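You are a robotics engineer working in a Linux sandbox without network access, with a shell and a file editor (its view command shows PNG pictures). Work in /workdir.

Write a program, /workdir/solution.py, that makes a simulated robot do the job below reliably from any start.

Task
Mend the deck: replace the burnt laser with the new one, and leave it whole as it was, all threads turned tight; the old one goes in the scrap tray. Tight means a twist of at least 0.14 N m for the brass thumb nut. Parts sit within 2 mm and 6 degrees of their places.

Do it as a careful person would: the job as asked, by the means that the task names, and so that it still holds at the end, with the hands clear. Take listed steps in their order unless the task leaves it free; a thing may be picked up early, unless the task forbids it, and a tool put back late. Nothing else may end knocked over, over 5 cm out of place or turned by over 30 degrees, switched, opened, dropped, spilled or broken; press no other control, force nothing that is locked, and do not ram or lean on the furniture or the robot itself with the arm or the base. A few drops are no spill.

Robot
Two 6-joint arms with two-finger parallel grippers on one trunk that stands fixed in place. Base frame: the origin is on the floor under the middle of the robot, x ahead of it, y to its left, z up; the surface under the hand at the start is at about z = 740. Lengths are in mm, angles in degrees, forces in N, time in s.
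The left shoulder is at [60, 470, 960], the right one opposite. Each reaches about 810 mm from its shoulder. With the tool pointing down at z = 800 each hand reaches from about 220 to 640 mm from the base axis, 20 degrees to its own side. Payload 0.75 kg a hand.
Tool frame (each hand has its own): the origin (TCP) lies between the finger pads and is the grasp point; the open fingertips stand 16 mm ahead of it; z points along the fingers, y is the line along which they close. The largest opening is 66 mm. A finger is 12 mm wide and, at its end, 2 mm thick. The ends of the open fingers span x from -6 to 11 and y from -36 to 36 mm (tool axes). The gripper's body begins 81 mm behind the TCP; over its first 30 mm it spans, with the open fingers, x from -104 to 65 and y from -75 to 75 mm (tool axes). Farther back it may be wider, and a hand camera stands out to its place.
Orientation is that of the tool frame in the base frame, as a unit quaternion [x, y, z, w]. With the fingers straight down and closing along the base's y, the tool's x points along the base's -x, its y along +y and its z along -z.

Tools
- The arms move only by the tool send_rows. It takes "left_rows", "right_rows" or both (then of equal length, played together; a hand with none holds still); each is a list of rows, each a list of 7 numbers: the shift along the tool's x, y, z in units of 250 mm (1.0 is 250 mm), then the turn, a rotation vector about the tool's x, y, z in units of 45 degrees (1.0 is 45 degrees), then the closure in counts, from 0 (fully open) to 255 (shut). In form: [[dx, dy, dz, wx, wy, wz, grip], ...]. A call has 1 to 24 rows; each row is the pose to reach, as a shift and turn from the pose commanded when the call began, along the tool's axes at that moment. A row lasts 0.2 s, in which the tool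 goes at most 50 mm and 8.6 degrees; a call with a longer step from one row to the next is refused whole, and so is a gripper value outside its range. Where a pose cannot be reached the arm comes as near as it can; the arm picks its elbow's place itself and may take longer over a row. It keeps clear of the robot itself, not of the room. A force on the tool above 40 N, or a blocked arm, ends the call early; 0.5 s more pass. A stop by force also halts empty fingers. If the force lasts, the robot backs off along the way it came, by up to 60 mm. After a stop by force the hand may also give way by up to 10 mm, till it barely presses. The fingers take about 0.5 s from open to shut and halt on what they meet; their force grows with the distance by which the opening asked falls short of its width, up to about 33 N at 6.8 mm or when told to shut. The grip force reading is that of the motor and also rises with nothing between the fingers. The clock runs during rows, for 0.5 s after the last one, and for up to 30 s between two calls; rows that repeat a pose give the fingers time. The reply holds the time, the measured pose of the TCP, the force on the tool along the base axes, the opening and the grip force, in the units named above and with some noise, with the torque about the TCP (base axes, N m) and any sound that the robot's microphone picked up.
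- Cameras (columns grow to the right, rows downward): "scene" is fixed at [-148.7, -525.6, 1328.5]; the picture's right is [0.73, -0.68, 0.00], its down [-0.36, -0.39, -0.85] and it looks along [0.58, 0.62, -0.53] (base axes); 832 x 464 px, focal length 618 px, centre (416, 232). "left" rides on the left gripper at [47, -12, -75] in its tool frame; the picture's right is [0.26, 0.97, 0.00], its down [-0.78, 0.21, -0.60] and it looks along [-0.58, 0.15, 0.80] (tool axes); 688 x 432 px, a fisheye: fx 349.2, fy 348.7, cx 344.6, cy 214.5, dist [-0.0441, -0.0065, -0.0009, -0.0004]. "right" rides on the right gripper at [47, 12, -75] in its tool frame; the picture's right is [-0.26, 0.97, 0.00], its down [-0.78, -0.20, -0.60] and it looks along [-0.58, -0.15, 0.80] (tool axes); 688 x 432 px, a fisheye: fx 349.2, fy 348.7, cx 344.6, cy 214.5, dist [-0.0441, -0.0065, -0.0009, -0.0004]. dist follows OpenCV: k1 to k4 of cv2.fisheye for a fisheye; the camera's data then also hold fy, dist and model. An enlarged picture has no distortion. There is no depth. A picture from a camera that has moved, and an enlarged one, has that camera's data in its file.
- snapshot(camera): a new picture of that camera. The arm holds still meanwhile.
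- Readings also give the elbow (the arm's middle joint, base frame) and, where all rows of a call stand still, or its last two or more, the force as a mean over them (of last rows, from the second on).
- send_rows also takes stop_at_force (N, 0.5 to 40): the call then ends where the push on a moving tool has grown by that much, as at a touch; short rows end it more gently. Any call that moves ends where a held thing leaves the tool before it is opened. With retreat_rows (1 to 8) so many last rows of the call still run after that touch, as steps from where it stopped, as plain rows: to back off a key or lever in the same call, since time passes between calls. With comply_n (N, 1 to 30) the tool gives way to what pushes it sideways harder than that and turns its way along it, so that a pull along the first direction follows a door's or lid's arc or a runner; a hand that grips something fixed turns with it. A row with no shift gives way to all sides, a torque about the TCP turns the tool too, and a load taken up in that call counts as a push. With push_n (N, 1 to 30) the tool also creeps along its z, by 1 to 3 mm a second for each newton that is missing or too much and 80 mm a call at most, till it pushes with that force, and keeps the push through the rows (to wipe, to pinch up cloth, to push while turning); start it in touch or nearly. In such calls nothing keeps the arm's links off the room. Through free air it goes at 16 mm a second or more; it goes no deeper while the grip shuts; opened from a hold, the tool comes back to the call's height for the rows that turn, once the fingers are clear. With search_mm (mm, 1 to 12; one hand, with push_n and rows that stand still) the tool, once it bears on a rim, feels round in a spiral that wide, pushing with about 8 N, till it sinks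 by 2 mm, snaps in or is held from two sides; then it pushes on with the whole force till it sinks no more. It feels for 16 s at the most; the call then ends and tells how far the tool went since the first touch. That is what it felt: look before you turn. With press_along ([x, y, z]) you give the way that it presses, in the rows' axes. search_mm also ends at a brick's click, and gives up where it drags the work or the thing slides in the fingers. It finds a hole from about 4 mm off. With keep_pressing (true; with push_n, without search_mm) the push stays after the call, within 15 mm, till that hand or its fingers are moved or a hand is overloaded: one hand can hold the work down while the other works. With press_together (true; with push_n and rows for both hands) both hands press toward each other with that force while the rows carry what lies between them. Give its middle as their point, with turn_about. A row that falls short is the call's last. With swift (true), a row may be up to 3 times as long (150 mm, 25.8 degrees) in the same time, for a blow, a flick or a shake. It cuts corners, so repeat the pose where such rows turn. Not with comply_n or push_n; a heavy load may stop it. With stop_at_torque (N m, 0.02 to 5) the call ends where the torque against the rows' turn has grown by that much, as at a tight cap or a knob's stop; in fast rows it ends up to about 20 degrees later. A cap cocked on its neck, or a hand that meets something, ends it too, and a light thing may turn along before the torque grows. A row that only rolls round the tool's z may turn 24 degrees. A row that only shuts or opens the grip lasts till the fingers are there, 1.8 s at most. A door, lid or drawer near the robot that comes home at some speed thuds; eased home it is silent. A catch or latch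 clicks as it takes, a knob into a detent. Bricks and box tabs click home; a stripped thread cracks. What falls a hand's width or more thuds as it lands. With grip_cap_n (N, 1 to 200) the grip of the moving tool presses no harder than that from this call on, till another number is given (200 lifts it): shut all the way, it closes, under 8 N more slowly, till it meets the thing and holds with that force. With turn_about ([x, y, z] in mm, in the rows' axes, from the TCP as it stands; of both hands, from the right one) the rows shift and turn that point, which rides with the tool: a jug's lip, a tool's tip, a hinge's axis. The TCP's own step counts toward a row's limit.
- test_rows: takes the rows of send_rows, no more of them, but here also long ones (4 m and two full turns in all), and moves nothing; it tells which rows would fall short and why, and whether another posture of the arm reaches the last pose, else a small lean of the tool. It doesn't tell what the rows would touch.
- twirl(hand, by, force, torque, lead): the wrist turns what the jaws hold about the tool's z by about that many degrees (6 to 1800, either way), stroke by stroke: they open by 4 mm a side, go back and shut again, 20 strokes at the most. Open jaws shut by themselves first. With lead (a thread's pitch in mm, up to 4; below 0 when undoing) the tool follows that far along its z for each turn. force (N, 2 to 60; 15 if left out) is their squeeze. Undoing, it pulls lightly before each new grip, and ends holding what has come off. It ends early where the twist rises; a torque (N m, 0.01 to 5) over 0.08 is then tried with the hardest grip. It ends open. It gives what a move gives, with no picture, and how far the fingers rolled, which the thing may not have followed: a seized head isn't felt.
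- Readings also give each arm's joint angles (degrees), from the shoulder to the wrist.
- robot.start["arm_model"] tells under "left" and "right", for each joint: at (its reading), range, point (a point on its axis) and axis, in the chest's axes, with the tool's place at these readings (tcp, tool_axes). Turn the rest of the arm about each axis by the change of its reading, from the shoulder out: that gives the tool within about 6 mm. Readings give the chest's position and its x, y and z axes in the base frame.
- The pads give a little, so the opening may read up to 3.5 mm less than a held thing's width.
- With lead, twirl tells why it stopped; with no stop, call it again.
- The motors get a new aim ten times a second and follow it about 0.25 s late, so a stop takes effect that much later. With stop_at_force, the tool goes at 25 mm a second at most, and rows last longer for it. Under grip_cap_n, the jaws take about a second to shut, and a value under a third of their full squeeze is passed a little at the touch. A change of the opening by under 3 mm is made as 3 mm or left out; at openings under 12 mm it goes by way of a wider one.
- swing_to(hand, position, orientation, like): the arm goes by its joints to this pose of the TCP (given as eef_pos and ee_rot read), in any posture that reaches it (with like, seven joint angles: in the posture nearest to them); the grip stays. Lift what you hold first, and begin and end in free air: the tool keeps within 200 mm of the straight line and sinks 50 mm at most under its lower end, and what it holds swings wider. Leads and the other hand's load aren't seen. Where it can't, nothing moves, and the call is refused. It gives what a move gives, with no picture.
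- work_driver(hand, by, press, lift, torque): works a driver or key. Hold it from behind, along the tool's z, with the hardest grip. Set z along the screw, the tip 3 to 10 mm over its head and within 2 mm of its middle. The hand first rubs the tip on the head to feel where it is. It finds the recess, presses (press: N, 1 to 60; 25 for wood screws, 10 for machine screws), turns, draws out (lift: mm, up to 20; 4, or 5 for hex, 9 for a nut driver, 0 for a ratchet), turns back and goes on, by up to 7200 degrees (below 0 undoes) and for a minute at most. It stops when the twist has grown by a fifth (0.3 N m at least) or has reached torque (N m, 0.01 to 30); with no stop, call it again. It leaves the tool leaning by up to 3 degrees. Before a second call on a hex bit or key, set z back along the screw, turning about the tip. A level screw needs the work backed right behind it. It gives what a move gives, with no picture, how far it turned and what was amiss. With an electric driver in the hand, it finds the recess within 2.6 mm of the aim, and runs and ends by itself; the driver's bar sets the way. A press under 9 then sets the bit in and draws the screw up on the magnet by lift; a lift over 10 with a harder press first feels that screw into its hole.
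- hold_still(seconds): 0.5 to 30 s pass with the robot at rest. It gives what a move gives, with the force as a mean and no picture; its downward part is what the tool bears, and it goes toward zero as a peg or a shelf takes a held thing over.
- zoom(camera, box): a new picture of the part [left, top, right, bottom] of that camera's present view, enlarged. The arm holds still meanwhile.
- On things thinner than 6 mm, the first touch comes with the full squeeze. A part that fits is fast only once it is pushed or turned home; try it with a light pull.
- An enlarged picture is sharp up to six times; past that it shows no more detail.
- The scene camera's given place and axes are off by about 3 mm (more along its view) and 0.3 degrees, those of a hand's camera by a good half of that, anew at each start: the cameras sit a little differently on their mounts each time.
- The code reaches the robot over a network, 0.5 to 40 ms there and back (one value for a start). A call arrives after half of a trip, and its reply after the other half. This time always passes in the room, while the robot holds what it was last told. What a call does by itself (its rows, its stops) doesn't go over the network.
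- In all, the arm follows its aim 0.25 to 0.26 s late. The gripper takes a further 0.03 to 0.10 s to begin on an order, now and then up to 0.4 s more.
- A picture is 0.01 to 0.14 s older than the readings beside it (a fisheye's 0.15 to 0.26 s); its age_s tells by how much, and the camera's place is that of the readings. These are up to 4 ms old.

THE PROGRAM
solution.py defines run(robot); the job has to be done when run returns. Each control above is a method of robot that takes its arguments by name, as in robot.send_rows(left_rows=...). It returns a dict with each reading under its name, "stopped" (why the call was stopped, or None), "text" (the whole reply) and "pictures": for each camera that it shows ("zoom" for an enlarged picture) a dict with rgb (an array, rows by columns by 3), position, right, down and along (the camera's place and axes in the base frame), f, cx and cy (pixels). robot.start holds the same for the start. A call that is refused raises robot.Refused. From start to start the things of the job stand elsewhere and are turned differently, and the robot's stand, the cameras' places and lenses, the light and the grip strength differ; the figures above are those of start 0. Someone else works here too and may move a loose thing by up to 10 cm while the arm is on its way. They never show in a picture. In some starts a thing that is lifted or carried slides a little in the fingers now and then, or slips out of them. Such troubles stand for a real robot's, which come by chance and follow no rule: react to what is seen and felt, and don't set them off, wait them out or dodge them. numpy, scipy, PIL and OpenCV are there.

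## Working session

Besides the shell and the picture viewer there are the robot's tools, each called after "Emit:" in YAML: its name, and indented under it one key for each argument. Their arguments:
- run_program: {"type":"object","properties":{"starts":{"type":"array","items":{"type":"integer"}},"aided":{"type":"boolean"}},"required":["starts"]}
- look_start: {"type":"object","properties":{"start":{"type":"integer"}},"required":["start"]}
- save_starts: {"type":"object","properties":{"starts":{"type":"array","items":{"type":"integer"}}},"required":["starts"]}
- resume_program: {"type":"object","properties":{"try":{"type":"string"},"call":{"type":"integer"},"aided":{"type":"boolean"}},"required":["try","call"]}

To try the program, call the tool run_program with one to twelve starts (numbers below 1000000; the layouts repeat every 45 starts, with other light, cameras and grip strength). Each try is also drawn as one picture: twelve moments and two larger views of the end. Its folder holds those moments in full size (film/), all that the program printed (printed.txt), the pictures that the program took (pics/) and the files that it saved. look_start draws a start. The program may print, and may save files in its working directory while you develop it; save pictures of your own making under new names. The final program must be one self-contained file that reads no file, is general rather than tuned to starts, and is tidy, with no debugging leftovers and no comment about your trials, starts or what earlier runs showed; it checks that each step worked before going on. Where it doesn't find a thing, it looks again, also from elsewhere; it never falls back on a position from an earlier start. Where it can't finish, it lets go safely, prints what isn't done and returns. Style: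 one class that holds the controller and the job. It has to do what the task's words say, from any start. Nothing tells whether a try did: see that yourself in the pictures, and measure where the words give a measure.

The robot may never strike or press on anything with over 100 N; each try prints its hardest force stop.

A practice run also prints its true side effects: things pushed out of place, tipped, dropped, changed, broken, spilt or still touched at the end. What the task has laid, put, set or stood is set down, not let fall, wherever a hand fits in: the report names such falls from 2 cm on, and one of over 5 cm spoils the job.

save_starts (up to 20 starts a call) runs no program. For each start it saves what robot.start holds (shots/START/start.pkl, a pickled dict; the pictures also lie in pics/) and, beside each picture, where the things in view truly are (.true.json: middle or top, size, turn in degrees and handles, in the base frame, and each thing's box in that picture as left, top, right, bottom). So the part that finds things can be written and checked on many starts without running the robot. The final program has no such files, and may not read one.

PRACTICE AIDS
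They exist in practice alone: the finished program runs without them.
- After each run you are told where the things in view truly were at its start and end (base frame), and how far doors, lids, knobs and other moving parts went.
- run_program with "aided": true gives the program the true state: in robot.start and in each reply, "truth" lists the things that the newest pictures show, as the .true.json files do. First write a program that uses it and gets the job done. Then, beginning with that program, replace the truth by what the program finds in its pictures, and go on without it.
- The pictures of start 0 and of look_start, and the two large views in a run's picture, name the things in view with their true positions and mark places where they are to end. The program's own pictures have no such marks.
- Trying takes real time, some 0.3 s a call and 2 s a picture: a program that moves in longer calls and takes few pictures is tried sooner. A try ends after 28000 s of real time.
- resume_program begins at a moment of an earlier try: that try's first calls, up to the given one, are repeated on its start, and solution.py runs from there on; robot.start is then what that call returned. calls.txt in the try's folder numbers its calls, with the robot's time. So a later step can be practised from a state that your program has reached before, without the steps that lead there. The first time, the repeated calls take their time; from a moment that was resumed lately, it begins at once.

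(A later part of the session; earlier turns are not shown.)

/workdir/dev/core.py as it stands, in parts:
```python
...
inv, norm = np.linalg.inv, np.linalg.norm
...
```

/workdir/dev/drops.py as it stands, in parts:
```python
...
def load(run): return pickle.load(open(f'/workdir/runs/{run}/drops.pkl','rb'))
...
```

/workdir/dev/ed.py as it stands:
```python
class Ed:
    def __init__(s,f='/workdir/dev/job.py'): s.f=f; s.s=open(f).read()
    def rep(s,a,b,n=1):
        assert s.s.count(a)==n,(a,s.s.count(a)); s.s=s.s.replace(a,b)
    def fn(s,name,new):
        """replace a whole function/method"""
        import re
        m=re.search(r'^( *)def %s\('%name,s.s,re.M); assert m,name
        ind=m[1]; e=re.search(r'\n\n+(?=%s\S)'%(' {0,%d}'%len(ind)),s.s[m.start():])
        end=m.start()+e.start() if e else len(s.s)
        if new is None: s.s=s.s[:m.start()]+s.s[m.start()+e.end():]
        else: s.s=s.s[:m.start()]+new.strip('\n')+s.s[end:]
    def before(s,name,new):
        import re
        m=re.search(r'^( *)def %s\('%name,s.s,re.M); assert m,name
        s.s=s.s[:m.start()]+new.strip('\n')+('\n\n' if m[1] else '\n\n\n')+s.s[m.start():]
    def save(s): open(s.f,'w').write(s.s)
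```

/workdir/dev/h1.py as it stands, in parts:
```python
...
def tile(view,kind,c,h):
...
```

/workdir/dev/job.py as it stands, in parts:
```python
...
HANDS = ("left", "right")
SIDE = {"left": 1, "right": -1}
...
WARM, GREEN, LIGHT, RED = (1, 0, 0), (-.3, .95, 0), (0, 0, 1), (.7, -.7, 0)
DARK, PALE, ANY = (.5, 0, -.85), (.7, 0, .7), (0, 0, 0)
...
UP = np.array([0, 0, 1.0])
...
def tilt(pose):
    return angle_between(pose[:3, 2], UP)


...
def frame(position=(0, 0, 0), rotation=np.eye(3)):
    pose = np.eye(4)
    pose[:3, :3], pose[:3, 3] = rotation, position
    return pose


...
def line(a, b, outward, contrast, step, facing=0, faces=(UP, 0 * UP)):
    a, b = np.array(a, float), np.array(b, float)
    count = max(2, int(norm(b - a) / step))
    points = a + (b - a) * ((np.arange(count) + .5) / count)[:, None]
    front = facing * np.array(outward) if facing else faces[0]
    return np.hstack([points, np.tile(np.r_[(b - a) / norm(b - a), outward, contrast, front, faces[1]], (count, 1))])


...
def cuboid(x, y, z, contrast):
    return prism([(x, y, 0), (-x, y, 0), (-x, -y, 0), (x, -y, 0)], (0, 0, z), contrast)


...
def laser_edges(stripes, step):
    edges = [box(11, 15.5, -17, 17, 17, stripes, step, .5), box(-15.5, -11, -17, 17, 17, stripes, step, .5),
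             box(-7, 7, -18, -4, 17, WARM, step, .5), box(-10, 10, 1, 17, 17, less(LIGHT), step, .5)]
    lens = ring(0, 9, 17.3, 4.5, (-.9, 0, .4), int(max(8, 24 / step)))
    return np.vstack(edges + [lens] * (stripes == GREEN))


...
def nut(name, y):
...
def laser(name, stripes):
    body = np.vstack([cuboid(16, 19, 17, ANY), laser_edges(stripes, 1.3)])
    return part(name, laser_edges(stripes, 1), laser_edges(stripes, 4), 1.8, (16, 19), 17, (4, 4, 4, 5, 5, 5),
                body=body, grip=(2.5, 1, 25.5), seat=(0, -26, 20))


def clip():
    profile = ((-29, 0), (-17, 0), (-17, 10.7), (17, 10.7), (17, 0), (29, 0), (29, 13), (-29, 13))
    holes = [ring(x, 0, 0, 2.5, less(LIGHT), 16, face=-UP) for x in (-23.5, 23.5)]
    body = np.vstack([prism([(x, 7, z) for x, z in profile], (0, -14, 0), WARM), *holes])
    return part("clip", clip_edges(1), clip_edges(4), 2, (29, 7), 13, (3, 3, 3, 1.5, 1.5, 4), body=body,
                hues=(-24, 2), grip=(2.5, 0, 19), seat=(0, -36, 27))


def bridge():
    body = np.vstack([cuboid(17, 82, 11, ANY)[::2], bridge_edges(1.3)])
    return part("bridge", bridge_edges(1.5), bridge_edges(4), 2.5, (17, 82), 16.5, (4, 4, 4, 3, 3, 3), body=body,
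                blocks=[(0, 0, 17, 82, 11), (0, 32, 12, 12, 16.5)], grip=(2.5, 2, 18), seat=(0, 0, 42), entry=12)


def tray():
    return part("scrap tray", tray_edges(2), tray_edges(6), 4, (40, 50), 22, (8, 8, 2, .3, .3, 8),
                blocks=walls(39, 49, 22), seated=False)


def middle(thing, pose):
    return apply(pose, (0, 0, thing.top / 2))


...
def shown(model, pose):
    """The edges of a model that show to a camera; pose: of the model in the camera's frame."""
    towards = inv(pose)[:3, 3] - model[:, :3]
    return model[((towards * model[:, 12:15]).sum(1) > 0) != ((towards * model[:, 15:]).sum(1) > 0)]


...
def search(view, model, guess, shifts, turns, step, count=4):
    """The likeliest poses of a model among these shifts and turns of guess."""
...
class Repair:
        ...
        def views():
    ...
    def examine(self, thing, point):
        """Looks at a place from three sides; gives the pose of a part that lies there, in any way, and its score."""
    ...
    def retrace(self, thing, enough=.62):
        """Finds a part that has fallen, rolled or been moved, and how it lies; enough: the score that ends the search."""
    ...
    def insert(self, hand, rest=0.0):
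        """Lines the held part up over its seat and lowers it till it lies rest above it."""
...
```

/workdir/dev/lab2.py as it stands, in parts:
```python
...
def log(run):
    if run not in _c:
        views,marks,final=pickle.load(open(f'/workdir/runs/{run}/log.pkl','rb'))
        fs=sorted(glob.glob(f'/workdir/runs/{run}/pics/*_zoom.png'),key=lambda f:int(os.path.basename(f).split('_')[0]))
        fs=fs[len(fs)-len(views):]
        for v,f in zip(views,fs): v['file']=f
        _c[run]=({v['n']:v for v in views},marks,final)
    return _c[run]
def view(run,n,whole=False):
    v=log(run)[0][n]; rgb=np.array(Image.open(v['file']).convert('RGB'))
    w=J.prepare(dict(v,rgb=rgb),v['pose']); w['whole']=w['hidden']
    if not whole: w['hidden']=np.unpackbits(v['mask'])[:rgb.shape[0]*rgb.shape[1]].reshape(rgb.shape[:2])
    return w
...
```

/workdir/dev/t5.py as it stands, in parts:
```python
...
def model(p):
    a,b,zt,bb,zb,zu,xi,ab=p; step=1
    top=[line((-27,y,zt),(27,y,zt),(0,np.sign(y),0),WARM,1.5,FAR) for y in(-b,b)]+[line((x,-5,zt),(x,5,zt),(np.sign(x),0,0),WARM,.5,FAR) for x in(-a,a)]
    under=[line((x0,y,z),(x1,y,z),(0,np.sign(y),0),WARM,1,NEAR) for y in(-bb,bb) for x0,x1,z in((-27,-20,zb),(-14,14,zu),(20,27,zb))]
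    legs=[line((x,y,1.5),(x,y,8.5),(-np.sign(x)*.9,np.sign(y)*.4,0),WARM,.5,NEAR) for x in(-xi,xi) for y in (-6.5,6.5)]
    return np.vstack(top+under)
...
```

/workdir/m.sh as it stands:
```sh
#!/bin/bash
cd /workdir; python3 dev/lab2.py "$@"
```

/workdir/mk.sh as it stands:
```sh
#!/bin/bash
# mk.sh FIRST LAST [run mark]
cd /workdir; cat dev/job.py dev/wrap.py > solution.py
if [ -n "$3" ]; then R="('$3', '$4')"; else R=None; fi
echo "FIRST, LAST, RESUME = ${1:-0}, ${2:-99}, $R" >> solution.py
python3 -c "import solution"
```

```bash
cd /workdir && cat dev/lab2.py; cat dev/drops.py | head -50; ./m.sh 055_start66 3 480 510 513 516 519 522 525 && cp pics/m.png pics/m1.png; ./m.sh 053_start44 3 480 271 274 277 284 287 290
```

```text
import sys,glob,pickle,os
import numpy as np, cv2
from PIL import Image, ImageDraw
sys.path.insert(0,'/workdir/dev')
import job as J
_c={}
def log(run):
    if run not in _c:
        views,marks,final=pickle.load(open(f'/workdir/runs/{run}/log.pkl','rb'))
        fs=sorted(glob.glob(f'/workdir/runs/{run}/pics/*_zoom.png'),key=lambda f:int(os.path.basename(f).split('_')[0]))
        fs=fs[len(fs)-len(views):]
        for v,f in zip(views,fs): v['file']=f
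        _c[run]=({v['n']:v for v in views},marks,final)
    return _c[run]
def view(run,n,whole=False):
    v=log(run)[0][n]; rgb=np.array(Image.open(v['file']).convert('RGB'))
    w=J.prepare(dict(v,rgb=rgb),v['pose']); w['whole']=w['hidden']
    if not whole: w['hidden']=np.unpackbits(v['mask'])[:rgb.shape[0]*rgb.shape[1]].reshape(rgb.shape[:2])
    return w
def draw(v,models=()):
    im=Image.fromarray(v['rgb']).copy(); d=ImageDraw.Draw(im)
    for m,pose,col in models:
        p=np.linalg.inv(v['pose'])@pose; m=J.shown(m,p)
        for x,y in J.project(v,J.apply(p,m[:,:3])): d.ellipse([x-1,y-1,x+1,y+1],fill=col)
    return im
def sheet(ims,cols=4,cell=380,labels=None,out='/workdir/pics/m.png'):
    h=int(cell*.85); W=Image.new('RGB',(cell*cols,h*((len(ims)+cols-1)//cols)))
    for k,i in enumerate(ims):
        s=min(cell/i.width,h/i.height); i=i.resize((int(i.width*s),int(i.height*s)),Image.LANCZOS)
        if labels: ImageDraw.Draw(i).text((3,3),str(labels[k]),fill=(255,255,0))
        W.paste(i,((k%cols)*cell,(k//cols)*h))
    W.save(out)
if __name__=='__main__':
    run,cols,cell=sys.argv[1],int(sys.argv[2]),int(sys.argv[3]); ims=[];ls=[]
    for n in sys.argv[4:]:
        r=run
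        if ':' in n: r,n=n.split(':')
        ims.append(Image.open(log(r)[0][int(n)]['file']).convert('RGB')); ls.append(n)
    sheet(ims,cols,cell,ls)
import sys,pickle,numpy as np
sys.path.insert(0,'/workdir/dev')
import lab2, job as J
from PIL import Image
def load(run): return pickle.load(open(f'/workdir/runs/{run}/drops.pkl','rb'))
def best_tile(d):
    c=np.array(d['truth']['centre']); return min(d['tiles'],key=lambda t:np.linalg.norm((t[1]-c)[:2]))[0]
if __name__=='__main__':
    ims=[];ls=[]
    for run in sys.argv[1:]:
        for k,d in enumerate(load(run)):
            if d['truth']: ims.append(Image.fromarray(lab2.view(run,best_tile(d))['rgb'])); ls.append(f"{run[:3]} {k} {d['truth'].get('tilt')}")
    lab2.sheet(ims,5,300,ls)
```

View /workdir/pics/m1.png

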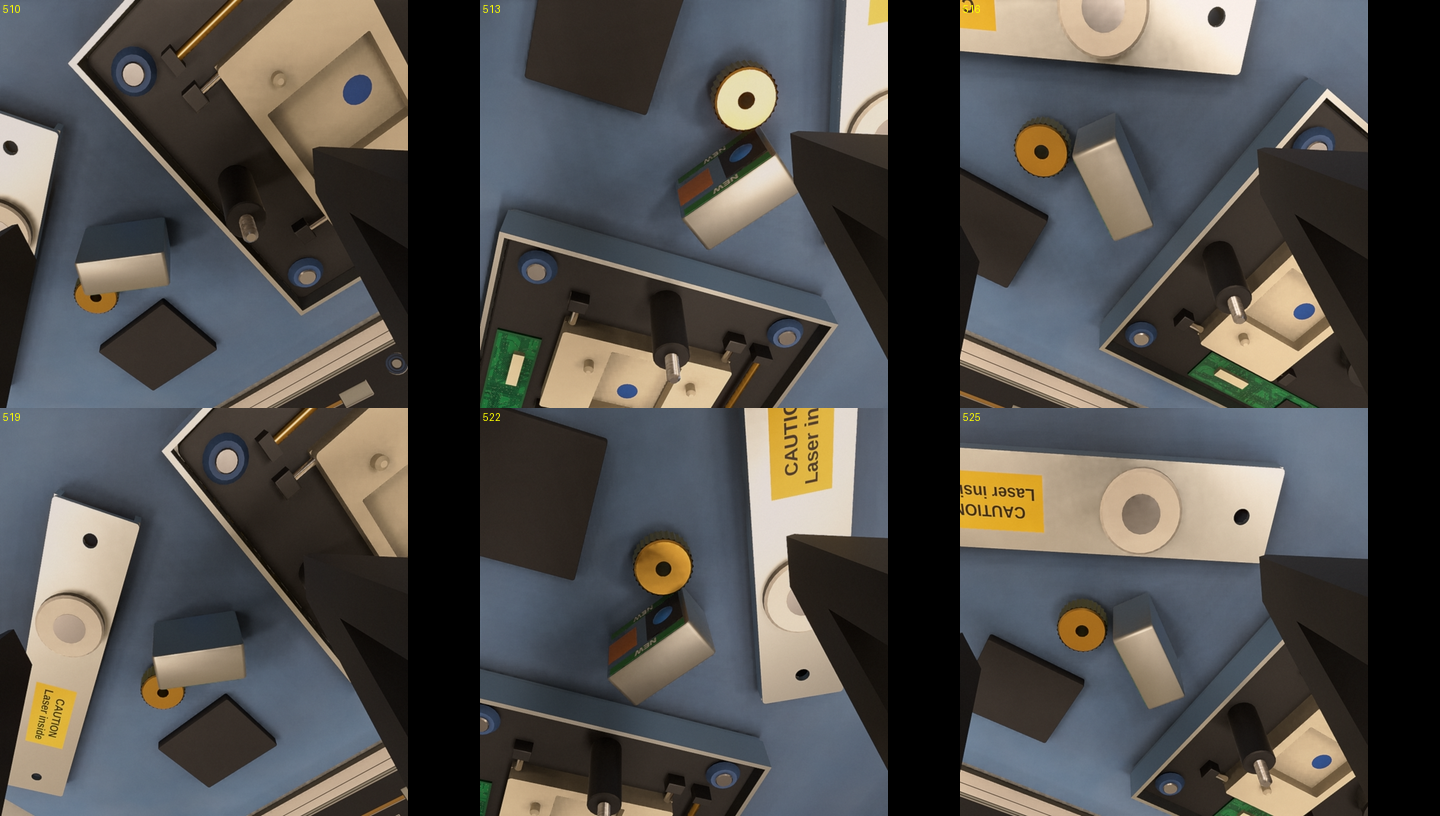

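View /workdir/pics/m.png

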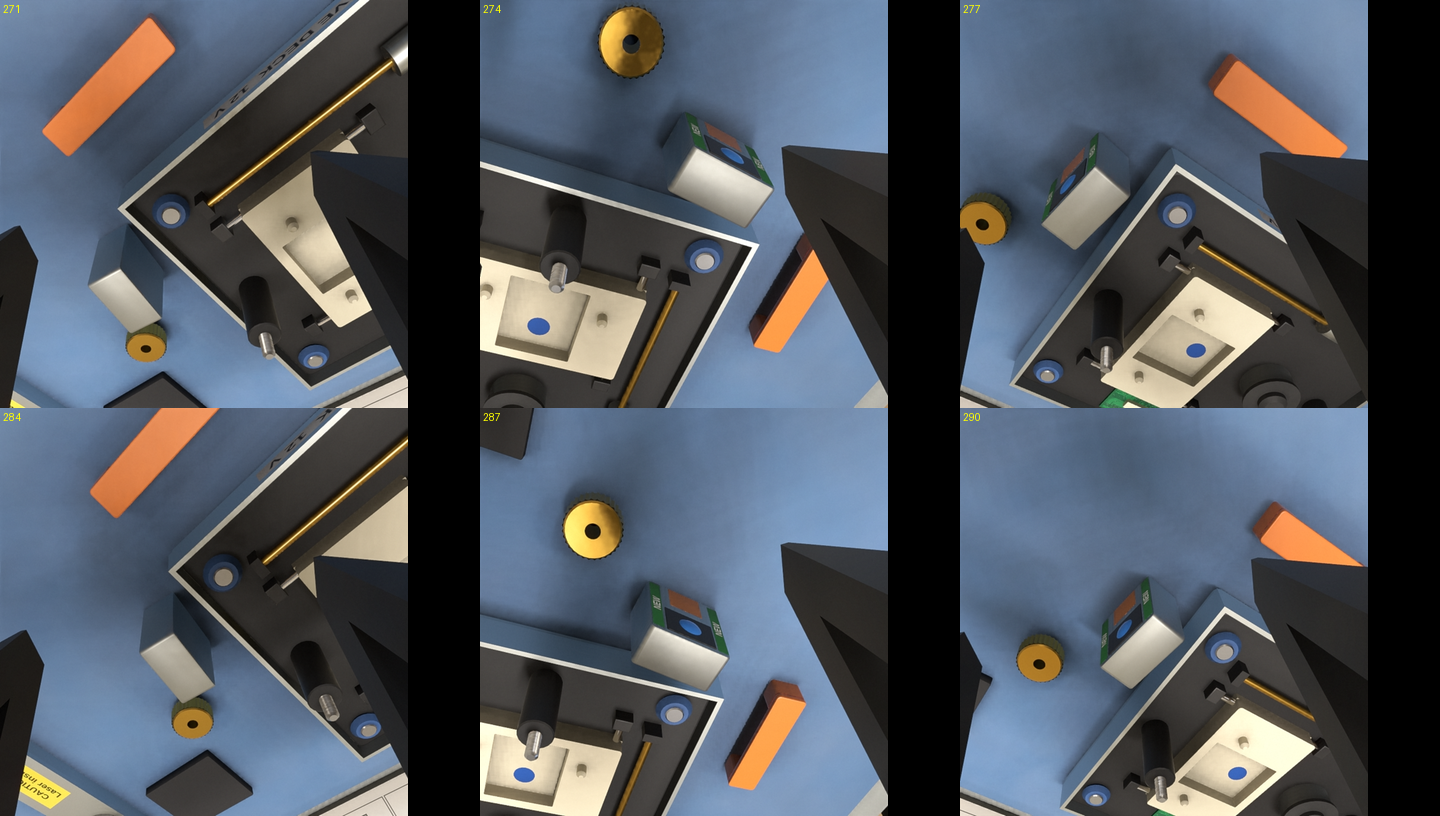

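```bash
cd /workdir && cp dev/job.py dev/job_v4.py && cat > dev/ex.py <<'E'
"""offline evaluation of examine"""
import sys,glob,os,pickle,time,numpy as np
sys.path.insert(0,'/workdir/dev')
import lab2, job as J
from job import *
np.set_printoptions(precision=0,suppress=True,linewidth=200)
def cases():
    out=[]
    for f in sorted(glob.glob('/workdir/runs/*/log.pkl')):
        run=f.split('/')[-2]
        if int(run[:3])<44: continue
        try: views=lab2.log(run)[0]
        except Exception as e: continue
        ns=list(views)
        for i,n in enumerate(ns):
            v=views[n]
            if 'examine' in v and v.get('truth'):
                name,point,_=v['examine']; key=name if 'laser' in name else name.split()[-1]
                ts=[x for x in v['truth'] if 'centre' in x and x['name'].endswith(key)]
                if not ts: t=None
                else: t=min(ts,key=lambda x:norm(np.array(x['centre'][:2])-point[:2]))
                out.append(dict(run=run,ns=ns[i-2:i+1],name=name,point=np.array(point),truth=t))
    return out
class Ex(J.Repair):
    def __init__(s,c):
        s.nuts=[nut("right nut",-70),nut("left nut",70)]; s.bridge,s.clip,s.tray=bridge(),clip(),tray(); s.burnt,s.new=laser("burnt laser",RED),laser("new laser",GREEN)
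        s.things=[*s.nuts,s.bridge,s.clip,s.burnt,s.new,s.tray]; s.held=dict.fromkeys(HANDS); s.random=np.random.default_rng(0)
        s.vs=[lab2.view(c['run'],n) for n in c['ns']]; v=s.vs[-1]; s.deck=v['deck']; s.shoulder={h:np.array([60,470*SIDE[h],960.]) for h in HANDS}
        for t in s.things: t.seated=False; t.pose=v['places'][t.name]
        s.thing=next(t for t in s.things if t.name==c['name']); s.it=iter(s.vs); s.log=None
    def gaze(s,*a): pass
    def zoom(s,*a): return next(s.it)
    def trace(s,*a): s.log=a
def one(c):
    d=Ex(c); t0=time.time(); pose,score=d.examine(d.thing,c['point']); t=c['truth']
    m=middle(d.thing,pose); near=t is not None and norm((np.array(t['centre'])-c['point'])[:2])<40
    err=m-t['centre'] if t else np.full(3,999.)
    ok=t is not None and norm(err[:2])<12 and abs(err[2])<7 and abs(tilt(pose)-t.get('tilt',0))<12
    return dict(c,pose=pose,score=score,raw=d.log[3],near=near,ok=ok,err=err,tilt=tilt(pose),dt=time.time()-t0,gap=d.log[-2:])
if __name__=='__main__':
    from multiprocessing import Pool
    cv2.setNumThreads(1)
    if not os.path.exists('/workdir/dev/cases.pkl') or 'new' in sys.argv:
        cs=[];seen=set()
        for c in cases():
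            k=(c['run'][3:],c['name'],tuple((c['point'][:2]/12).round()),c['truth'] and c['truth'].get('tilt'))
            if k not in seen: seen.add(k); cs.append(c)
        pickle.dump(cs,open('/workdir/dev/cases.pkl','wb'))
    cs=pickle.load(open('/workdir/dev/cases.pkl','rb'))
    cs=[c for c in cs if sys.argv[1] in c['name']]
    with Pool(2) as p: R=p.map(one,cs,4)
    pickle.dump(R,open('/workdir/dev/ex_%s.pkl'%sys.argv[1],'wb'))
    print(len(R),'dt',np.mean([r['dt'] for r in R]))
    print('ok',sorted((round(r['score'],2).item(),r['truth'].get('tilt',0)) for r in R if r['ok']))
    for r in R:
        if r['near'] and not r['ok']: print('MISSED',r['run'],r['ns'][-1],round(r['score'],2),r['err'],round(r['tilt']),r['truth'].get('tilt'),'off',round(norm((np.array(r['truth']['centre'])-r['point'])[:2])))
    for r in sorted((r for r in R if not r['ok'] and not r['near']),key=lambda r:-r['score'])[:6]: print('FALSE',r['run'],r['ns'][-1],round(r['score'],2),round(r['raw'],2),r['pose'][:3,3],round(r['tilt']),np.array(r['gap']))
E
time python3 dev/ex.py laser new
```

```text
Still running in the background as job /tmp/bash_jobs.1000/13c0708bd236 (pid 9321).
```

```bash
cat /tmp/bash_jobs.1000/13c0708bd236/stdout /tmp/bash_jobs.1000/13c0708bd236/stderr
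```

```text
75 dt 22.619140663146972
ok [(0.53, 90), (0.53, 167), (0.54, 90), (0.78, 14), (0.79, 0), (0.79, 0), (0.79, 36), (0.8, 12), (0.81, 0)]
MISSED 051_start66 516 0.44 [-3. -5. 14.] 92 90 off 33
MISSED 053_start44 290 0.19 [ 3.  1. 15.] 92 90 off 14
MISSED 053_start44 486 0.35 [ 4.  0. 11.] 91 90 off 18
MISSED 053_start44 656 0.25 [ 3.  0. 13.] 90 90 off 13
MISSED 055_start66 525 0.42 [-3. -0.  8.] 91 90 off 6
MISSED 055_start66 1128 0.48 [-3. -3. 10.] 90 90 off 36
MISSED 055_start66 1137 0.43 [-3. -7. 16.] 92 90 off 6
FALSE 055_start66 1052 0.6 0.6 [ 375. -251.  764.] 118 [ 3. -6.]
FALSE 055_start66 547 0.59 0.59 [ 328. -250.  783.] 127 [ 1. 12.]
FALSE 055_start66 753 0.58 0.62 [ 347. -285.  764.] 176 [-5. -2.]
FALSE 055_start66 1014 0.57 0.57 [ 403. -269.  767.] 146 [16. -5.]
FALSE 053_start44 424 0.57 0.57 [327. -94. 777.] 139 [-1.  4.]
FALSE 055_start66 569 0.57 0.57 [ 286. -180.  766.] 170 [-4. -2.]

real	14m38.495s
user	28m3.682s
sys	0m4.370s
```

```bash
cd /workdir && python3 - <<'E'
import sys; sys.path.insert(0,'dev')
from ed import Ed
e=Ed()
e.rep('''# ---- edge models: a row holds a place, its tangent, its outward normal, its contrast and the normals of two faces;
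# it shows where just one of these faces the camera
''','''# ---- edge models: a row holds a place, its tangent, its outward normal, its contrast, the normals of two faces and
# a slope; it shows where just one of these faces the camera and the first points upwards by more than that slope
''')
e.fn('line','''def line(a, b, outward, contrast, step, facing=0, faces=(UP, 0 * UP), slope=-2):
    a, b = np.array(a, float), np.array(b, float)
    count = max(2, int(norm(b - a) / step))
    points = a + (b - a) * ((np.arange(count) + .5) / count)[:, None]
    front = facing * np.array(outward) if facing else faces[0]
    row = np.r_[(b - a) / norm(b - a), outward, contrast, front, faces[1], slope]
    return np.hstack([points, np.tile(row, (count, 1))])
''')
e.rep("one * contrast, front, one * 0 * UP])","one * contrast, front, one * (0, 0, 0, -2)])")
e.before('less','''def sheen(x, y, z):
    """The rims of a bare metal box's sides and underside, which look pale while they point upwards."""
    half, ways = np.array([x, y, z / 2]), np.vstack([-np.eye(3), np.eye(3)])
    return np.vstack([line(*[(face + outward + end * np.cross(face, outward)) * half + z / 2 * UP for end in (-1, 1)],
                           outward, PALE, 1.3, faces=(face, 0 * UP), slope=.7)
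                      for face in ways[:5] for outward in ways if face @ outward == 0])
''')
e.rep("body = np.vstack([cuboid(16, 19, 17, ANY), laser_edges(stripes, 1.3)])","body = np.vstack([cuboid(16, 19, 17, ANY)[::2], sheen(16, 19, 17), laser_edges(stripes, 1.3)])")
e.fn('shown','''def shown(view, model, pose):
    """The edges of a model that show in a view; pose: of the model in the camera's frame."""
    towards, first, second = inv(pose)[:3, 3] - model[:, :3], model[:, 12:15], model[:, 15:18]
    outline = ((towards * first).sum(1) > 0) != ((towards * second).sum(1) > 0)
    return model[outline & (first @ (view["pose"] @ pose)[2, :3] > model[:, 18])]
''')
e.rep("shown(model, pose)\n    stiff","shown(view, model, pose)\n    stiff")
e.rep("shown(model, central)","shown(view, model, central)")
e.rep('''    for lean in range(0, 181, 20) if max(thing.half) < 50 else (0, 12, 24):
        count = 1 if thing.round else int(1 + 14 * np.sin(np.radians(lean)))
''','''    for lean in np.linspace(0, 180, 9) if max(thing.half) < 50 else (0, 12, 24):
        count = 1 if thing.round or lean % 180 == 0 else 8 if lean % 180 < 30 or lean > 150 else 12
''')
e.rep('''        """The blocks that make up all but this thing."""''','''        """The blocks, each drawn on downwards, that make up all but this thing."""''')
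e.rep("blocks = [(inv(pose @ frame((x, y, top / 2))), (*half, top / 2))","blocks = [(inv(pose @ frame((x, y, top - 30))), (*half, 30))")
e.rep("max(-4 - gap, -12 - height, min(gap, height) - 7, 0)","max(-4 - gap, -7 - height, min(gap, height) - 6, 0)")
e.save()
E
sed -i 's/m=J.shown(m,p)/m=J.shown(v,m,p)/' dev/lab2.py
grep -n "top - 30" -B3 -A3 dev/job.py; timeout 570 python3 dev/ex.py laser > dev/ex.out 2>&1 & sleep 1
```

```text
1088-    def obstacles(self, thing):
1089-        """The blocks, each drawn on downwards, that make up all but this thing."""
1090-        owners = [(self.place(other), other.blocks) for other in self.things if other is not thing]
1091:        blocks = [(inv(pose @ frame((x, y, top - 30))), (*half, 30))
1092-                  for pose, blocks in owners + [(self.deck, DECK_BLOCKS)] if pose is not None for x, y, *half, top in blocks]
1093-        return tuple(map(np.array, zip(*blocks)))
1094-
```

```bash
cd /workdir && pkill -f dev/ex.py; python3 - <<'E'
import pickle
R=pickle.load(open('dev/ex_laser.pkl','rb')); cs=pickle.load(open('dev/cases.pkl','rb'))
keep={(r['run'],r['ns'][-1]) for r in R if r['near'] or r['ok']}|{(r['run'],r['ns'][-1]) for r in sorted((r for r in R if not r['near'] and not r['ok']),key=lambda r:-r['raw'])[:16]}
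cs=[c for c in cs if 'laser' not in c['name'] or (c['run'],c['ns'][-1]) in keep]
pickle.dump(cs,open('dev/cases.pkl','wb'))
import collections; print(collections.Counter(c['name'] for c in cs))
E
time timeout 570 python3 dev/ex.py laser
```

```text
Counter({'new laser': 31, 'clip': 10, 'right nut': 3, 'bridge': 3, 'burnt laser': 1, 'left nut': 1})
32 dt 21.359962947666645
ok [(0.63, 90), (0.64, 90), (0.68, 90), (0.7, 90), (0.7, 90), (0.71, 90), (0.71, 90), (0.72, 90), (0.76, 167), (0.77, 90), (0.78, 90), (0.79, 36), (0.8, 90), (0.82, 0), (0.83, 14), (0.84, 12), (0.85, 0), (0.86, 0)]
FALSE 055_start66 1052 0.51 0.51 [ 375. -260.  763.] 179 [-0. -3.]
FALSE 055_start66 1213 0.5 0.61 [ 372. -260.  761.] 160 [ -2. -10.]
FALSE 055_start66 547 0.47 0.47 [ 329. -270.  782.] 173 [ 3. 15.]
FALSE 055_start66 753 0.46 0.46 [ 336. -276.  782.] 175 [ 3. 15.]
FALSE 055_start66 866 0.45 0.45 [ 325. -280.  782.] 167 [ 2. 13.]
FALSE 052_start43 349 0.45 0.45 [ 511. -125.  766.] 156 [57. -4.]
real	6m5.331s
user	11m20.118s
sys	0m1.549s
```

```bash
cd /workdir && python3 - <<'E'
import sys; sys.path.insert(0,'dev')
from ed import Ed
e=Ed()
e.rep('''    def retrace(self, thing, enough=.62):
        """Finds a part that has fallen, rolled or been moved, and how it lies; enough: the score that ends the search."""''','''    def retrace(self, thing):
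        """Finds a part that has fallen, rolled or been moved, and how it lies."""''')
e.rep("if score > enough:","if score > .56:")
e.rep("self.retrace(thing, .48)","self.retrace(thing)")
e.rep("< (400 if thing.round else 140)","< (400 if thing.round else 140 + 50 * self.setbacks)")
e.save()
E
for k in clip nut bridge; do timeout 280 python3 dev/ex.py $k; done; ./mk.sh 0 99
```

```text
10 dt 18.698232436180113
ok [(0.51, 0), (0.55, 0), (0.55, 0), (0.57, 0), (0.62, 0)]
FALSE 054_start66 464 0.21 0.23 [293. -95. 766.] 38 [-4. 13.]
FALSE 054_start66 478 0.21 0.26 [ 414. -214.  753.] 27 [20. -8.]
FALSE 054_start66 444 0.12 0.17 [ 354. -118.  789.] 154 [-5. 25.]
FALSE 054_start66 391 0.01 0.26 [ 400. -278.  782.] 76 [-10.   7.]
FALSE 054_start66 378 -0.04 0.17 [ 364. -185.  760.] 144 [-9. -4.]
4 dt 2.294885516166687
ok [(0.66, 0), (0.67, 0), (0.7, 0), (0.7, 0)]
3 dt 24.815988938013714
ok [(0.7, 0), (0.7, 0), (0.77, 19)]
```

Emit:
run_program:
  starts: [96,97,98,104,103,106,112,114]
  aided: false

```text
start 96: the program ran to its end; ended at 842 s after 663 calls; force stops 0; side effects: none; picture: runs/056_start96/film.png
truly, at the start (base frame, mm): new laser middle [451.0, -115.0, 756.0], turned 19.0 degrees; clamp bridge middle [465.0, 60.0, 798.0], turned -90.0 degrees; laser clip middle [465.0, 24.0, 782.0], turned -90.0 degrees; brass thumb nut middle [465.0, 130.0, 808.0], turned -90.0 degrees; brass thumb nut middle [465.0, -10.0, 808.0], turned -90.0 degrees; burnt laser middle [465.0, 34.0, 776.0], turned -90.0 degrees; scrap tray top [480.0, 275.0, 752.0], turned -90.0 degrees; blue job tray middle [425.0, 60.0, 767.0], turned -90.0 degrees; drive deck chassis middle [465.0, 60.0, 779.0], turned -90.0 degrees; scrap tray middle [480.0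, 275.0, 759.0], turned -90.0 degrees; leaflet middle [680.0, 60.0, 873.0], turned -90.0 degrees
truly, at the end (base frame, mm): new laser middle [464.0, 38.0, 776.0], turned -90.0 degrees; clamp bridge middle [465.0, 63.0, 798.0], turned -90.0 degrees; laser clip middle [465.0, 27.0, 782.0], turned -90.0 degrees; brass thumb nut middle [464.0, 133.0, 808.0], turned -15.0 degrees; brass thumb nut middle [465.0, -7.0, 808.0], turned -15.0 degrees; burnt laser middle [481.0, 277.0, 760.0], turned -90.0 degrees; scrap tray top [480.0, 275.0, 752.0], turned -90.0 degrees; scrap tray middle [480.0, 275.0, 759.0], turned -90.0 degrees; white parts box inner wall middle [372.0, -650.0, 741.0], turned to 0.0 degrees (shut 90.0, open 0.0); white parts box wall top middle [372.0, -675.0, 741.0], turned to -0.0 degrees (shut 90.0, open 0.0); white parts box right front ear middle [263.0, -698.0, 741.0], turned to -0.0 degrees (shut 90.0, open 0.0); white parts box front wall middle [372.0, -701.0, 741.0], turned to -0.0 degrees (shut 90.0, open 0.0); blue job tray middle [425.0, 60.0, 767.0], turned -90.0 degrees; drive deck chassis middle [465.0, 63.0, 779.0], turned -90.0 degrees
truly, parts that move: white parts box inner wall turns from 90 (shut) to 0 (open) degrees: 0 at the start, 0 to 0 on the way, 0 at the end; white parts box wall top turns from 90 (shut) to 0 (open) degrees: -0 at the start, -0 to -0 on the way, -0 at the end; white parts box front wall turns from 90 (shut) to 0 (open) degrees: -0 at the start, -0 to -0 on the way, -0 at the end; white parts box right front ear turns from 90 (shut) to 0 (open) degrees: -0 at the start, -0 to -0 on the way, -0 at the end; white parts box left front ear turns from 90 (shut) to 0 (open) degrees: -0 at the start, -0 to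 -0 on the way, -0 at the end
The deck is mended.

start 97: the program ran to its end; ended at 814 s after 625 calls; force stops 0; side effects: none; picture: runs/056_start97/film.png
truly, at the start (base frame, mm): new laser middle [481.0, -187.0, 756.0], turned -45.0 degrees; clamp bridge middle [415.0, 60.0, 798.0], turned -90.0 degrees; laser clip middle [415.0, 24.0, 782.0], turned -90.0 degrees; brass thumb nut middle [415.0, 130.0, 808.0], turned -90.0 degrees; brass thumb nut middle [415.0, -10.0, 808.0], turned -90.0 degrees; burnt laser middle [415.0, 34.0, 776.0], turned -90.0 degrees; scrap tray top [448.0, 216.0, 752.0], turned 171.0 degrees; drive deck chassis middle [415.0, 60.0, 779.0], turned -90.0 degrees; blue job tray middle [375.0, 60.0, 767.0], turned -90.0 degrees; scrap tray middle [448.0, 216.0, 759.0], turned 171.0 degrees; leaflet middle [630.0, 60.0, 873.0], turned -90.0 degrees
truly, at the end (base frame, mm): new laser middle [413.0, 32.0, 776.0], turned -90.0 degrees; clamp bridge middle [413.0, 58.0, 798.0], turned -90.0 degrees; laser clip middle [413.0, 22.0, 782.0], turned -90.0 degrees; brass thumb nut middle [413.0, 128.0, 808.0], turned -16.0 degrees; brass thumb nut middle [413.0, -12.0, 808.0], turned -30.0 degrees; burnt laser middle [447.0, 216.0, 760.0], turned -91.0 degrees; scrap tray top [448.0, 216.0, 752.0], turned 171.0 degrees; scrap tray middle [448.0, 216.0, 759.0], turned 171.0 degrees; white parts box inner wall middle [322.0, -650.0, 741.0], turned to 0.0 degrees (shut 90.0, open 0.0); white parts box wall top middle [322.0, -675.0, 741.0], turned to -0.0 degrees (shut 90.0, open 0.0); white parts box front wall middle [322.0, -701.0, 741.0], turned to -0.0 degrees (shut 90.0, open 0.0); white parts box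 left front ear middle [431.0, -699.0, 741.0], turned to -0.0 degrees (shut 90.0, open 0.0); white parts box right front ear middle [213.0, -699.0, 741.0], turned to -0.0 degrees (shut 90.0, open 0.0); blue job tray middle [375.0, 60.0, 767.0], turned -90.0 degrees; drive deck chassis middle [413.0, 58.0, 779.0], turned -90.0 degrees
truly, parts that move: white parts box inner wall turns from 90 (shut) to 0 (open) degrees: 0 at the start, 0 to 0 on the way, 0 at the end; white parts box wall top turns from 90 (shut) to 0 (open) degrees: -0 at the start, -0 to -0 on the way, -0 at the end; white parts box front wall turns from 90 (shut) to 0 (open) degrees: -0 at the start, -0 to -0 on the way, -0 at the end; white parts box left front ear turns from 90 (shut) to 0 (open) degrees: -0 at the start, -0 to -0 on the way, -0 at the end; white parts box right front ear turns from 90 (shut) to 0 (open) degrees: -0 at the start, -0 to -0 on the way, -0 at the end
The deck is mended.

start 98: the program ran to its end; ended at 658 s after 387 calls; force stops 0; side effects: drive chassis was pushed out of place; picture: runs/056_start98/film.png
truly, at the start (base frame, mm): new laser middle [488.0, -283.0, 756.0], turned -29.0 degrees; clamp bridge middle [515.0, -90.0, 798.0], turned -90.0 degrees; laser clip middle [515.0, -126.0, 782.0], turned -90.0 degrees; brass thumb nut middle [515.0, -20.0, 808.0], turned -90.0 degrees; brass thumb nut middle [515.0, -160.0, 808.0], turned -90.0 degrees; burnt laser middle [515.0, -116.0, 776.0], turned -90.0 degrees; scrap tray top [505.0, 77.0, 752.0], turned 64.0 degrees; scrap tray middle [505.0, 77.0, 759.0], turned 64.0 degrees; blue job tray middle [475.0, -90.0, 767.0], turned -90.0 degrees; drive deck chassis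 middle [515.0, -90.0, 779.0], turned -90.0 degrees; leaflet middle [730.0, -90.0, 873.0], turned -90.0 degrees
truly, at the end (base frame, mm): new laser middle [488.0, -283.0, 756.0], turned -29.0 degrees; clamp bridge middle [410.0, -334.0, 755.0], turned -29.0 degrees; laser clip middle [374.0, -262.0, 754.0], turned -119.0 degrees; brass thumb nut middle [564.0, -314.0, 754.0], turned 28.0 degrees; brass thumb nut middle [446.0, -270.0, 754.0], turned 9.0 degrees; burnt laser middle [507.0, 64.0, 760.0], turned -127.0 degrees; scrap tray top [505.0, 77.0, 751.0], turned 64.0 degrees; drive deck chassis middle [458.0, -149.0, 779.0], turned -89.0 degrees; blue job tray middle [475.0, -90.0, 767.0], turned -90.0 degrees; scrap tray middle [505.0, 77.0, 758.0], turned 64.0 degrees
350 s: the scrap tray is not where it was
374 s: the scrap tray is not where it was
396 s: the scrap tray is not where it was
418 s: the scrap tray is not where it was
440 s: the scrap tray is not where it was
462 s: the scrap tray is not where it was
Not done: put the burnt laser in the scrap tray; fit the new laser; fit the clip; fit the bridge; fasten the right nut; fasten the left nut; push the deck back

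start 104: the program ran to its end; ended at 865 s after 688 calls; force stops 0; side effects: none; picture: runs/056_start104/film.png
truly, at the start (base frame, mm): new laser middle [489.0, -63.0, 756.0], turned -96.0 degrees; clamp bridge middle [415.0, 60.0, 798.0], turned -90.0 degrees; laser clip middle [415.0, 24.0, 782.0], turned -90.0 degrees; brass thumb nut middle [415.0, 130.0, 808.0], turned -90.0 degrees; brass thumb nut middle [415.0, -10.0, 808.0], turned -90.0 degrees; burnt laser middle [415.0, 34.0, 776.0], turned -90.0 degrees; scrap tray top [370.0, 218.0, 752.0], turned -171.0 degrees; scrap tray middle [370.0, 218.0, 759.0], turned -171.0 degrees; drive deck chassis middle [415.0, 60.0, 779.0], turned -90.0 degrees; blue job tray middle [375.0, 60.0, 767.0], turned -90.0 degrees; leaflet middle [630.0, 60.0, 873.0], turned -90.0 degrees
truly, at the end (base frame, mm): new laser middle [415.0, 34.0, 776.0], turned -90.0 degrees; clamp bridge middle [415.0, 60.0, 798.0], turned -90.0 degrees; laser clip middle [416.0, 24.0, 782.0], turned -90.0 degrees; brass thumb nut middle [415.0, 130.0, 808.0], turned -10.0 degrees; brass thumb nut middle [416.0, -10.0, 808.0], turned 132.0 degrees; burnt laser middle [372.0, 219.0, 760.0], turned -90.0 degrees; scrap tray top [370.0, 218.0, 752.0], turned -171.0 degrees; scrap tray middle [370.0, 218.0, 759.0], turned -171.0 degrees; white parts box inner wall middle [322.0, -650.0, 741.0], turned to 0.0 degrees (shut 90.0, open 0.0); white parts box wall top middle [322.0, -675.0, 741.0], turned to -0.0 degrees (shut 90.0, open 0.0); white parts box front wall middle [322.0, -701.0, 741.0], turned to -0.0 degrees (shut 90.0, open 0.0); white parts box left front ear middle [431.0, -699.0, 741.0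], turned to -0.0 degrees (shut 90.0, open 0.0); white parts box right front ear middle [213.0, -699.0, 741.0], turned to -0.0 degrees (shut 90.0, open 0.0); drive deck chassis middle [416.0, 60.0, 779.0], turned -90.0 degrees; blue job tray middle [375.0, 60.0, 767.0], turned -90.0 degrees
truly, parts that move: white parts box inner wall turns from 90 (shut) to 0 (open) degrees: 0 at the start, 0 to 0 on the way, 0 at the end; white parts box wall top turns from 90 (shut) to 0 (open) degrees: -0 at the start, -0 to -0 on the way, -0 at the end; white parts box front wall turns from 90 (shut) to 0 (open) degrees: -0 at the start, -0 to -0 on the way, -0 at the end; white parts box left front ear turns from 90 (shut) to 0 (open) degrees: -0 at the start, -0 to -0 on the way, -0 at the end; white parts box right front ear turns from 90 (shut) to 0 (open) degrees: -0 at the start, -0 to -0 on the way, -0 at the end
353 s: the fingers did not get round the new laser
519 s: the right nut slipped from the right hand
The deck is mended.

start 103: the program ran to its end; ended at 778 s after 609 calls; force stops 0; side effects: none; picture: runs/056_start103/film.png
truly, at the start (base frame, mm): new laser middle [390.0, -331.0, 756.0], turned 50.0 degrees; clamp bridge middle [365.0, -90.0, 798.0], turned -90.0 degrees; laser clip middle [365.0, -126.0, 782.0], turned -90.0 degrees; brass thumb nut middle [365.0, -20.0, 808.0], turned -90.0 degrees; brass thumb nut middle [365.0, -160.0, 808.0], turned -90.0 degrees; burnt laser middle [365.0, -116.0, 776.0], turned -90.0 degrees; scrap tray top [380.0, 125.0, 752.0], turned -90.0 degrees; scrap tray middle [380.0, 125.0, 759.0], turned -90.0 degrees; drive deck chassis middle [365.0, -90.0, 779.0], turned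 -90.0 degrees; blue job tray middle [325.0, -90.0, 767.0], turned -90.0 degrees; leaflet middle [580.0, -90.0, 873.0], turned -90.0 degrees
truly, at the end (base frame, mm): new laser middle [361.0, -119.0, 776.0], turned -89.0 degrees; clamp bridge middle [362.0, -94.0, 798.0], turned -89.0 degrees; laser clip middle [362.0, -129.0, 782.0], turned -89.0 degrees; brass thumb nut middle [360.0, -23.0, 808.0], turned -4.0 degrees; brass thumb nut middle [363.0, -163.0, 808.0], turned -25.0 degrees; burnt laser middle [382.0, 124.0, 760.0], turned -88.0 degrees; scrap tray top [380.0, 125.0, 752.0], turned -90.0 degrees; scrap tray middle [380.0, 125.0, 759.0], turned -90.0 degrees; drive deck chassis middle [361.0, -93.0, 779.0], turned -89.0 degrees; blue job tray middle [325.0, -90.0, 767.0], turned -90.0 degrees; leaflet middle [580.0, -90.0, 873.0], turned -90.0 degrees
The deck is mended.

start 106: the program ran to its end; ended at 942 s after 698 calls; force stops 0; side effects: none; picture: runs/056_start106/film.png
truly, at the start (base frame, mm): new laser middle [452.0, -284.0, 756.0], turned 51.0 degrees; clamp bridge middle [465.0, -90.0, 798.0], turned -90.0 degrees; laser clip middle [465.0, -126.0, 782.0], turned -90.0 degrees; brass thumb nut middle [465.0, -20.0, 808.0], turned -90.0 degrees; brass thumb nut middle [465.0, -160.0, 808.0], turned -90.0 degrees; burnt laser middle [465.0, -116.0, 776.0], turned -90.0 degrees; scrap tray top [412.0, 62.0, 752.0], turned 12.0 degrees; scrap tray middle [412.0, 62.0, 759.0], turned 12.0 degrees; drive deck chassis middle [465.0, -90.0, 779.0], turned -90.0 degrees; blue job tray middle [425.0, -90.0, 767.0], turned -90.0 degrees; leaflet middle [680.0, -90.0, 873.0], turned -90.0 degrees
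truly, at the end (base frame, mm): new laser middle [461.0, -121.0, 776.0], turned -90.0 degrees; clamp bridge middle [461.0, -95.0, 798.0], turned -90.0 degrees; laser clip middle [461.0, -131.0, 782.0], turned 90.0 degrees; brass thumb nut middle [461.0, -25.0, 808.0], turned -7.0 degrees; brass thumb nut middle [461.0, -165.0, 808.0], turned -16.0 degrees; burnt laser middle [412.0, 62.0, 760.0], turned -30.0 degrees; scrap tray top [412.0, 62.0, 752.0], turned 12.0 degrees; drive deck chassis middle [461.0, -95.0, 779.0], turned -90.0 degrees; blue job tray middle [425.0, -90.0, 767.0], turned -90.0 degrees; scrap tray middle [412.0, 62.0, 759.0], turned 12.0 degrees
443 s: the clip is not where it was
The deck is mended.

start 112: the program ran to its end; ended at 800 s after 673 calls; force stops 0; side effects: none; picture: runs/056_start112/film.png
truly, at the start (base frame, mm): new laser middle [514.0, -268.0, 756.0], turned -85.0 degrees; clamp bridge middle [515.0, -90.0, 798.0], turned -90.0 degrees; laser clip middle [515.0, -126.0, 782.0], turned -90.0 degrees; brass thumb nut middle [515.0, -20.0, 808.0], turned -90.0 degrees; brass thumb nut middle [515.0, -160.0, 808.0], turned -90.0 degrees; burnt laser middle [515.0, -116.0, 776.0], turned -90.0 degrees; scrap tray top [530.0, 125.0, 752.0], turned -90.0 degrees; drive deck chassis middle [515.0, -90.0, 779.0], turned -90.0 degrees; blue job tray middle [475.0, -90.0, 767.0], turned -90.0 degrees; scrap tray middle [530.0, 125.0, 759.0], turned -90.0 degrees; leaflet middle [730.0, -90.0, 873.0], turned -90.0 degrees
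truly, at the end (base frame, mm): new laser middle [517.0, -120.0, 776.0], turned -88.0 degrees; clamp bridge middle [516.0, -94.0, 798.0], turned -89.0 degrees; laser clip middle [517.0, -130.0, 782.0], turned -88.0 degrees; brass thumb nut middle [515.0, -24.0, 808.0], turned -6.0 degrees; brass thumb nut middle [518.0, -164.0, 808.0], turned -8.0 degrees; burnt laser middle [531.0, 126.0, 760.0], turned -89.0 degrees; scrap tray top [530.0, 125.0, 752.0], turned -90.0 degrees; blue job tray middle [475.0, -90.0, 767.0], turned -90.0 degrees; scrap tray middle [530.0, 125.0, 759.0], turned -90.0 degrees; drive deck chassis middle [516.0, -94.0, 779.0], turned -88.0 degrees
632 s: the left nut did not enter its seat
646 s: the left nut did not enter its seat
The deck is mended.

start 114: the program ran to its end; ended at 766 s after 605 calls; force stops 0; side effects: none; picture: runs/056_start114/film.png
truly, at the start (base frame, mm): new laser middle [408.0, -196.0, 760.0], turned -179.0 degrees; clamp bridge middle [365.0, 10.0, 798.0], turned -90.0 degrees; laser clip middle [365.0, -26.0, 782.0], turned -90.0 degrees; brass thumb nut middle [365.0, 80.0, 808.0], turned -90.0 degrees; brass thumb nut middle [365.0, -60.0, 808.0], turned -90.0 degrees; burnt laser middle [365.0, -16.0, 776.0], turned -90.0 degrees; scrap tray top [380.0, 225.0, 752.0], turned -90.0 degrees; drive deck chassis middle [365.0, 10.0, 779.0], turned -90.0 degrees; blue job tray middle [325.0, 10.0, 767.0], turned -90.0 degrees; scrap tray middle [380.0, 225.0, 759.0], turned -90.0 degrees; leaflet middle [580.0, 10.0, 873.0], turned -90.0 degrees
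truly, at the end (base frame, mm): new laser middle [362.0, -19.0, 776.0], turned -90.0 degrees; clamp bridge middle [363.0, 6.0, 798.0], turned -91.0 degrees; laser clip middle [362.0, -30.0, 782.0], turned -90.0 degrees; brass thumb nut middle [363.0, 76.0, 808.0], turned -11.0 degrees; brass thumb nut middle [362.0, -64.0, 808.0], turned -14.0 degrees; burnt laser middle [381.0, 224.0, 760.0], turned -89.0 degrees; scrap tray top [380.0, 225.0, 752.0], turned -90.0 degrees; scrap tray middle [380.0, 225.0, 759.0], turned -90.0 degrees; white parts box inner wall middle [272.0, -700.0, 741.0], turned to 0.0 degrees (shut 90.0, open 0.0); white parts box wall top middle [272.0, -725.0, 741.0], turned to -0.0 degrees (shut 90.0, open 0.0); white parts box left front ear middle [381.0, -749.0, 741.0], turned to -0.0 degrees (shut 90.0, open 0.0); white parts box front wall middle [272.0, -751.0, 741.0], turned to -0.0 degrees (shut 90.0, open 0.0)
truly, parts that move: white parts box inner wall turns from 90 (shut) to 0 (open) degrees: 0 at the start, 0 to 0 on the way, 0 at the end; white parts box wall top turns from 90 (shut) to 0 (open) degrees: -0 at the start, -0 to -0 on the way, -0 at the end; white parts box left front ear turns from 90 (shut) to 0 (open) degrees: -0 at the start, -0 to -0 on the way, -0 at the end; white parts box front wall turns from 90 (shut) to 0 (open) degrees: -0 at the start, -0 to -0 on the way, -0 at the end
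The deck is mended.
```

```bash
cd /workdir; cat ev.sh; for d in runs/056*; do echo $d; cat $d/printed.txt | cut -c1-150; done
```

```text
#!/bin/bash
# ev.sh RUN : events of a run
for d in /workdir/runs/$1_start*; do echo "== $(basename $d)"; grep -h "recover\|left the tool\|thud\|crack\|tighten\|True" $d/trace.txt | sed "s/brass thumb //g; s/clamp //g; s/drive deck chassis/deck/g; s/laser clip/clip/g; s/\.0\b//g; s/; the commanded.*//; s/'//g" | cut -c1-${2:-330}; done
runs/056_start103
The deck is mended.
runs/056_start104
353 s: the fingers did not get round the new laser
519 s: the right nut slipped from the right hand
The deck is mended.
runs/056_start106
443 s: the clip is not where it was
The deck is mended.
runs/056_start112
632 s: the left nut did not enter its seat
646 s: the left nut did not enter its seat
The deck is mended.
runs/056_start114
The deck is mended.
runs/056_start96
The deck is mended.
runs/056_start97
The deck is mended.
runs/056_start98
350 s: the scrap tray is not where it was
374 s: the scrap tray is not where it was
396 s: the scrap tray is not where it was
418 s: the scrap tray is not where it was
440 s: the scrap tray is not where it was
462 s: the scrap tray is not where it was
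Not done: put the burnt laser in the scrap tray; fit the new laser; fit the clip; fit the bridge; fasten the right nut; fasten the left nut; push the 
```

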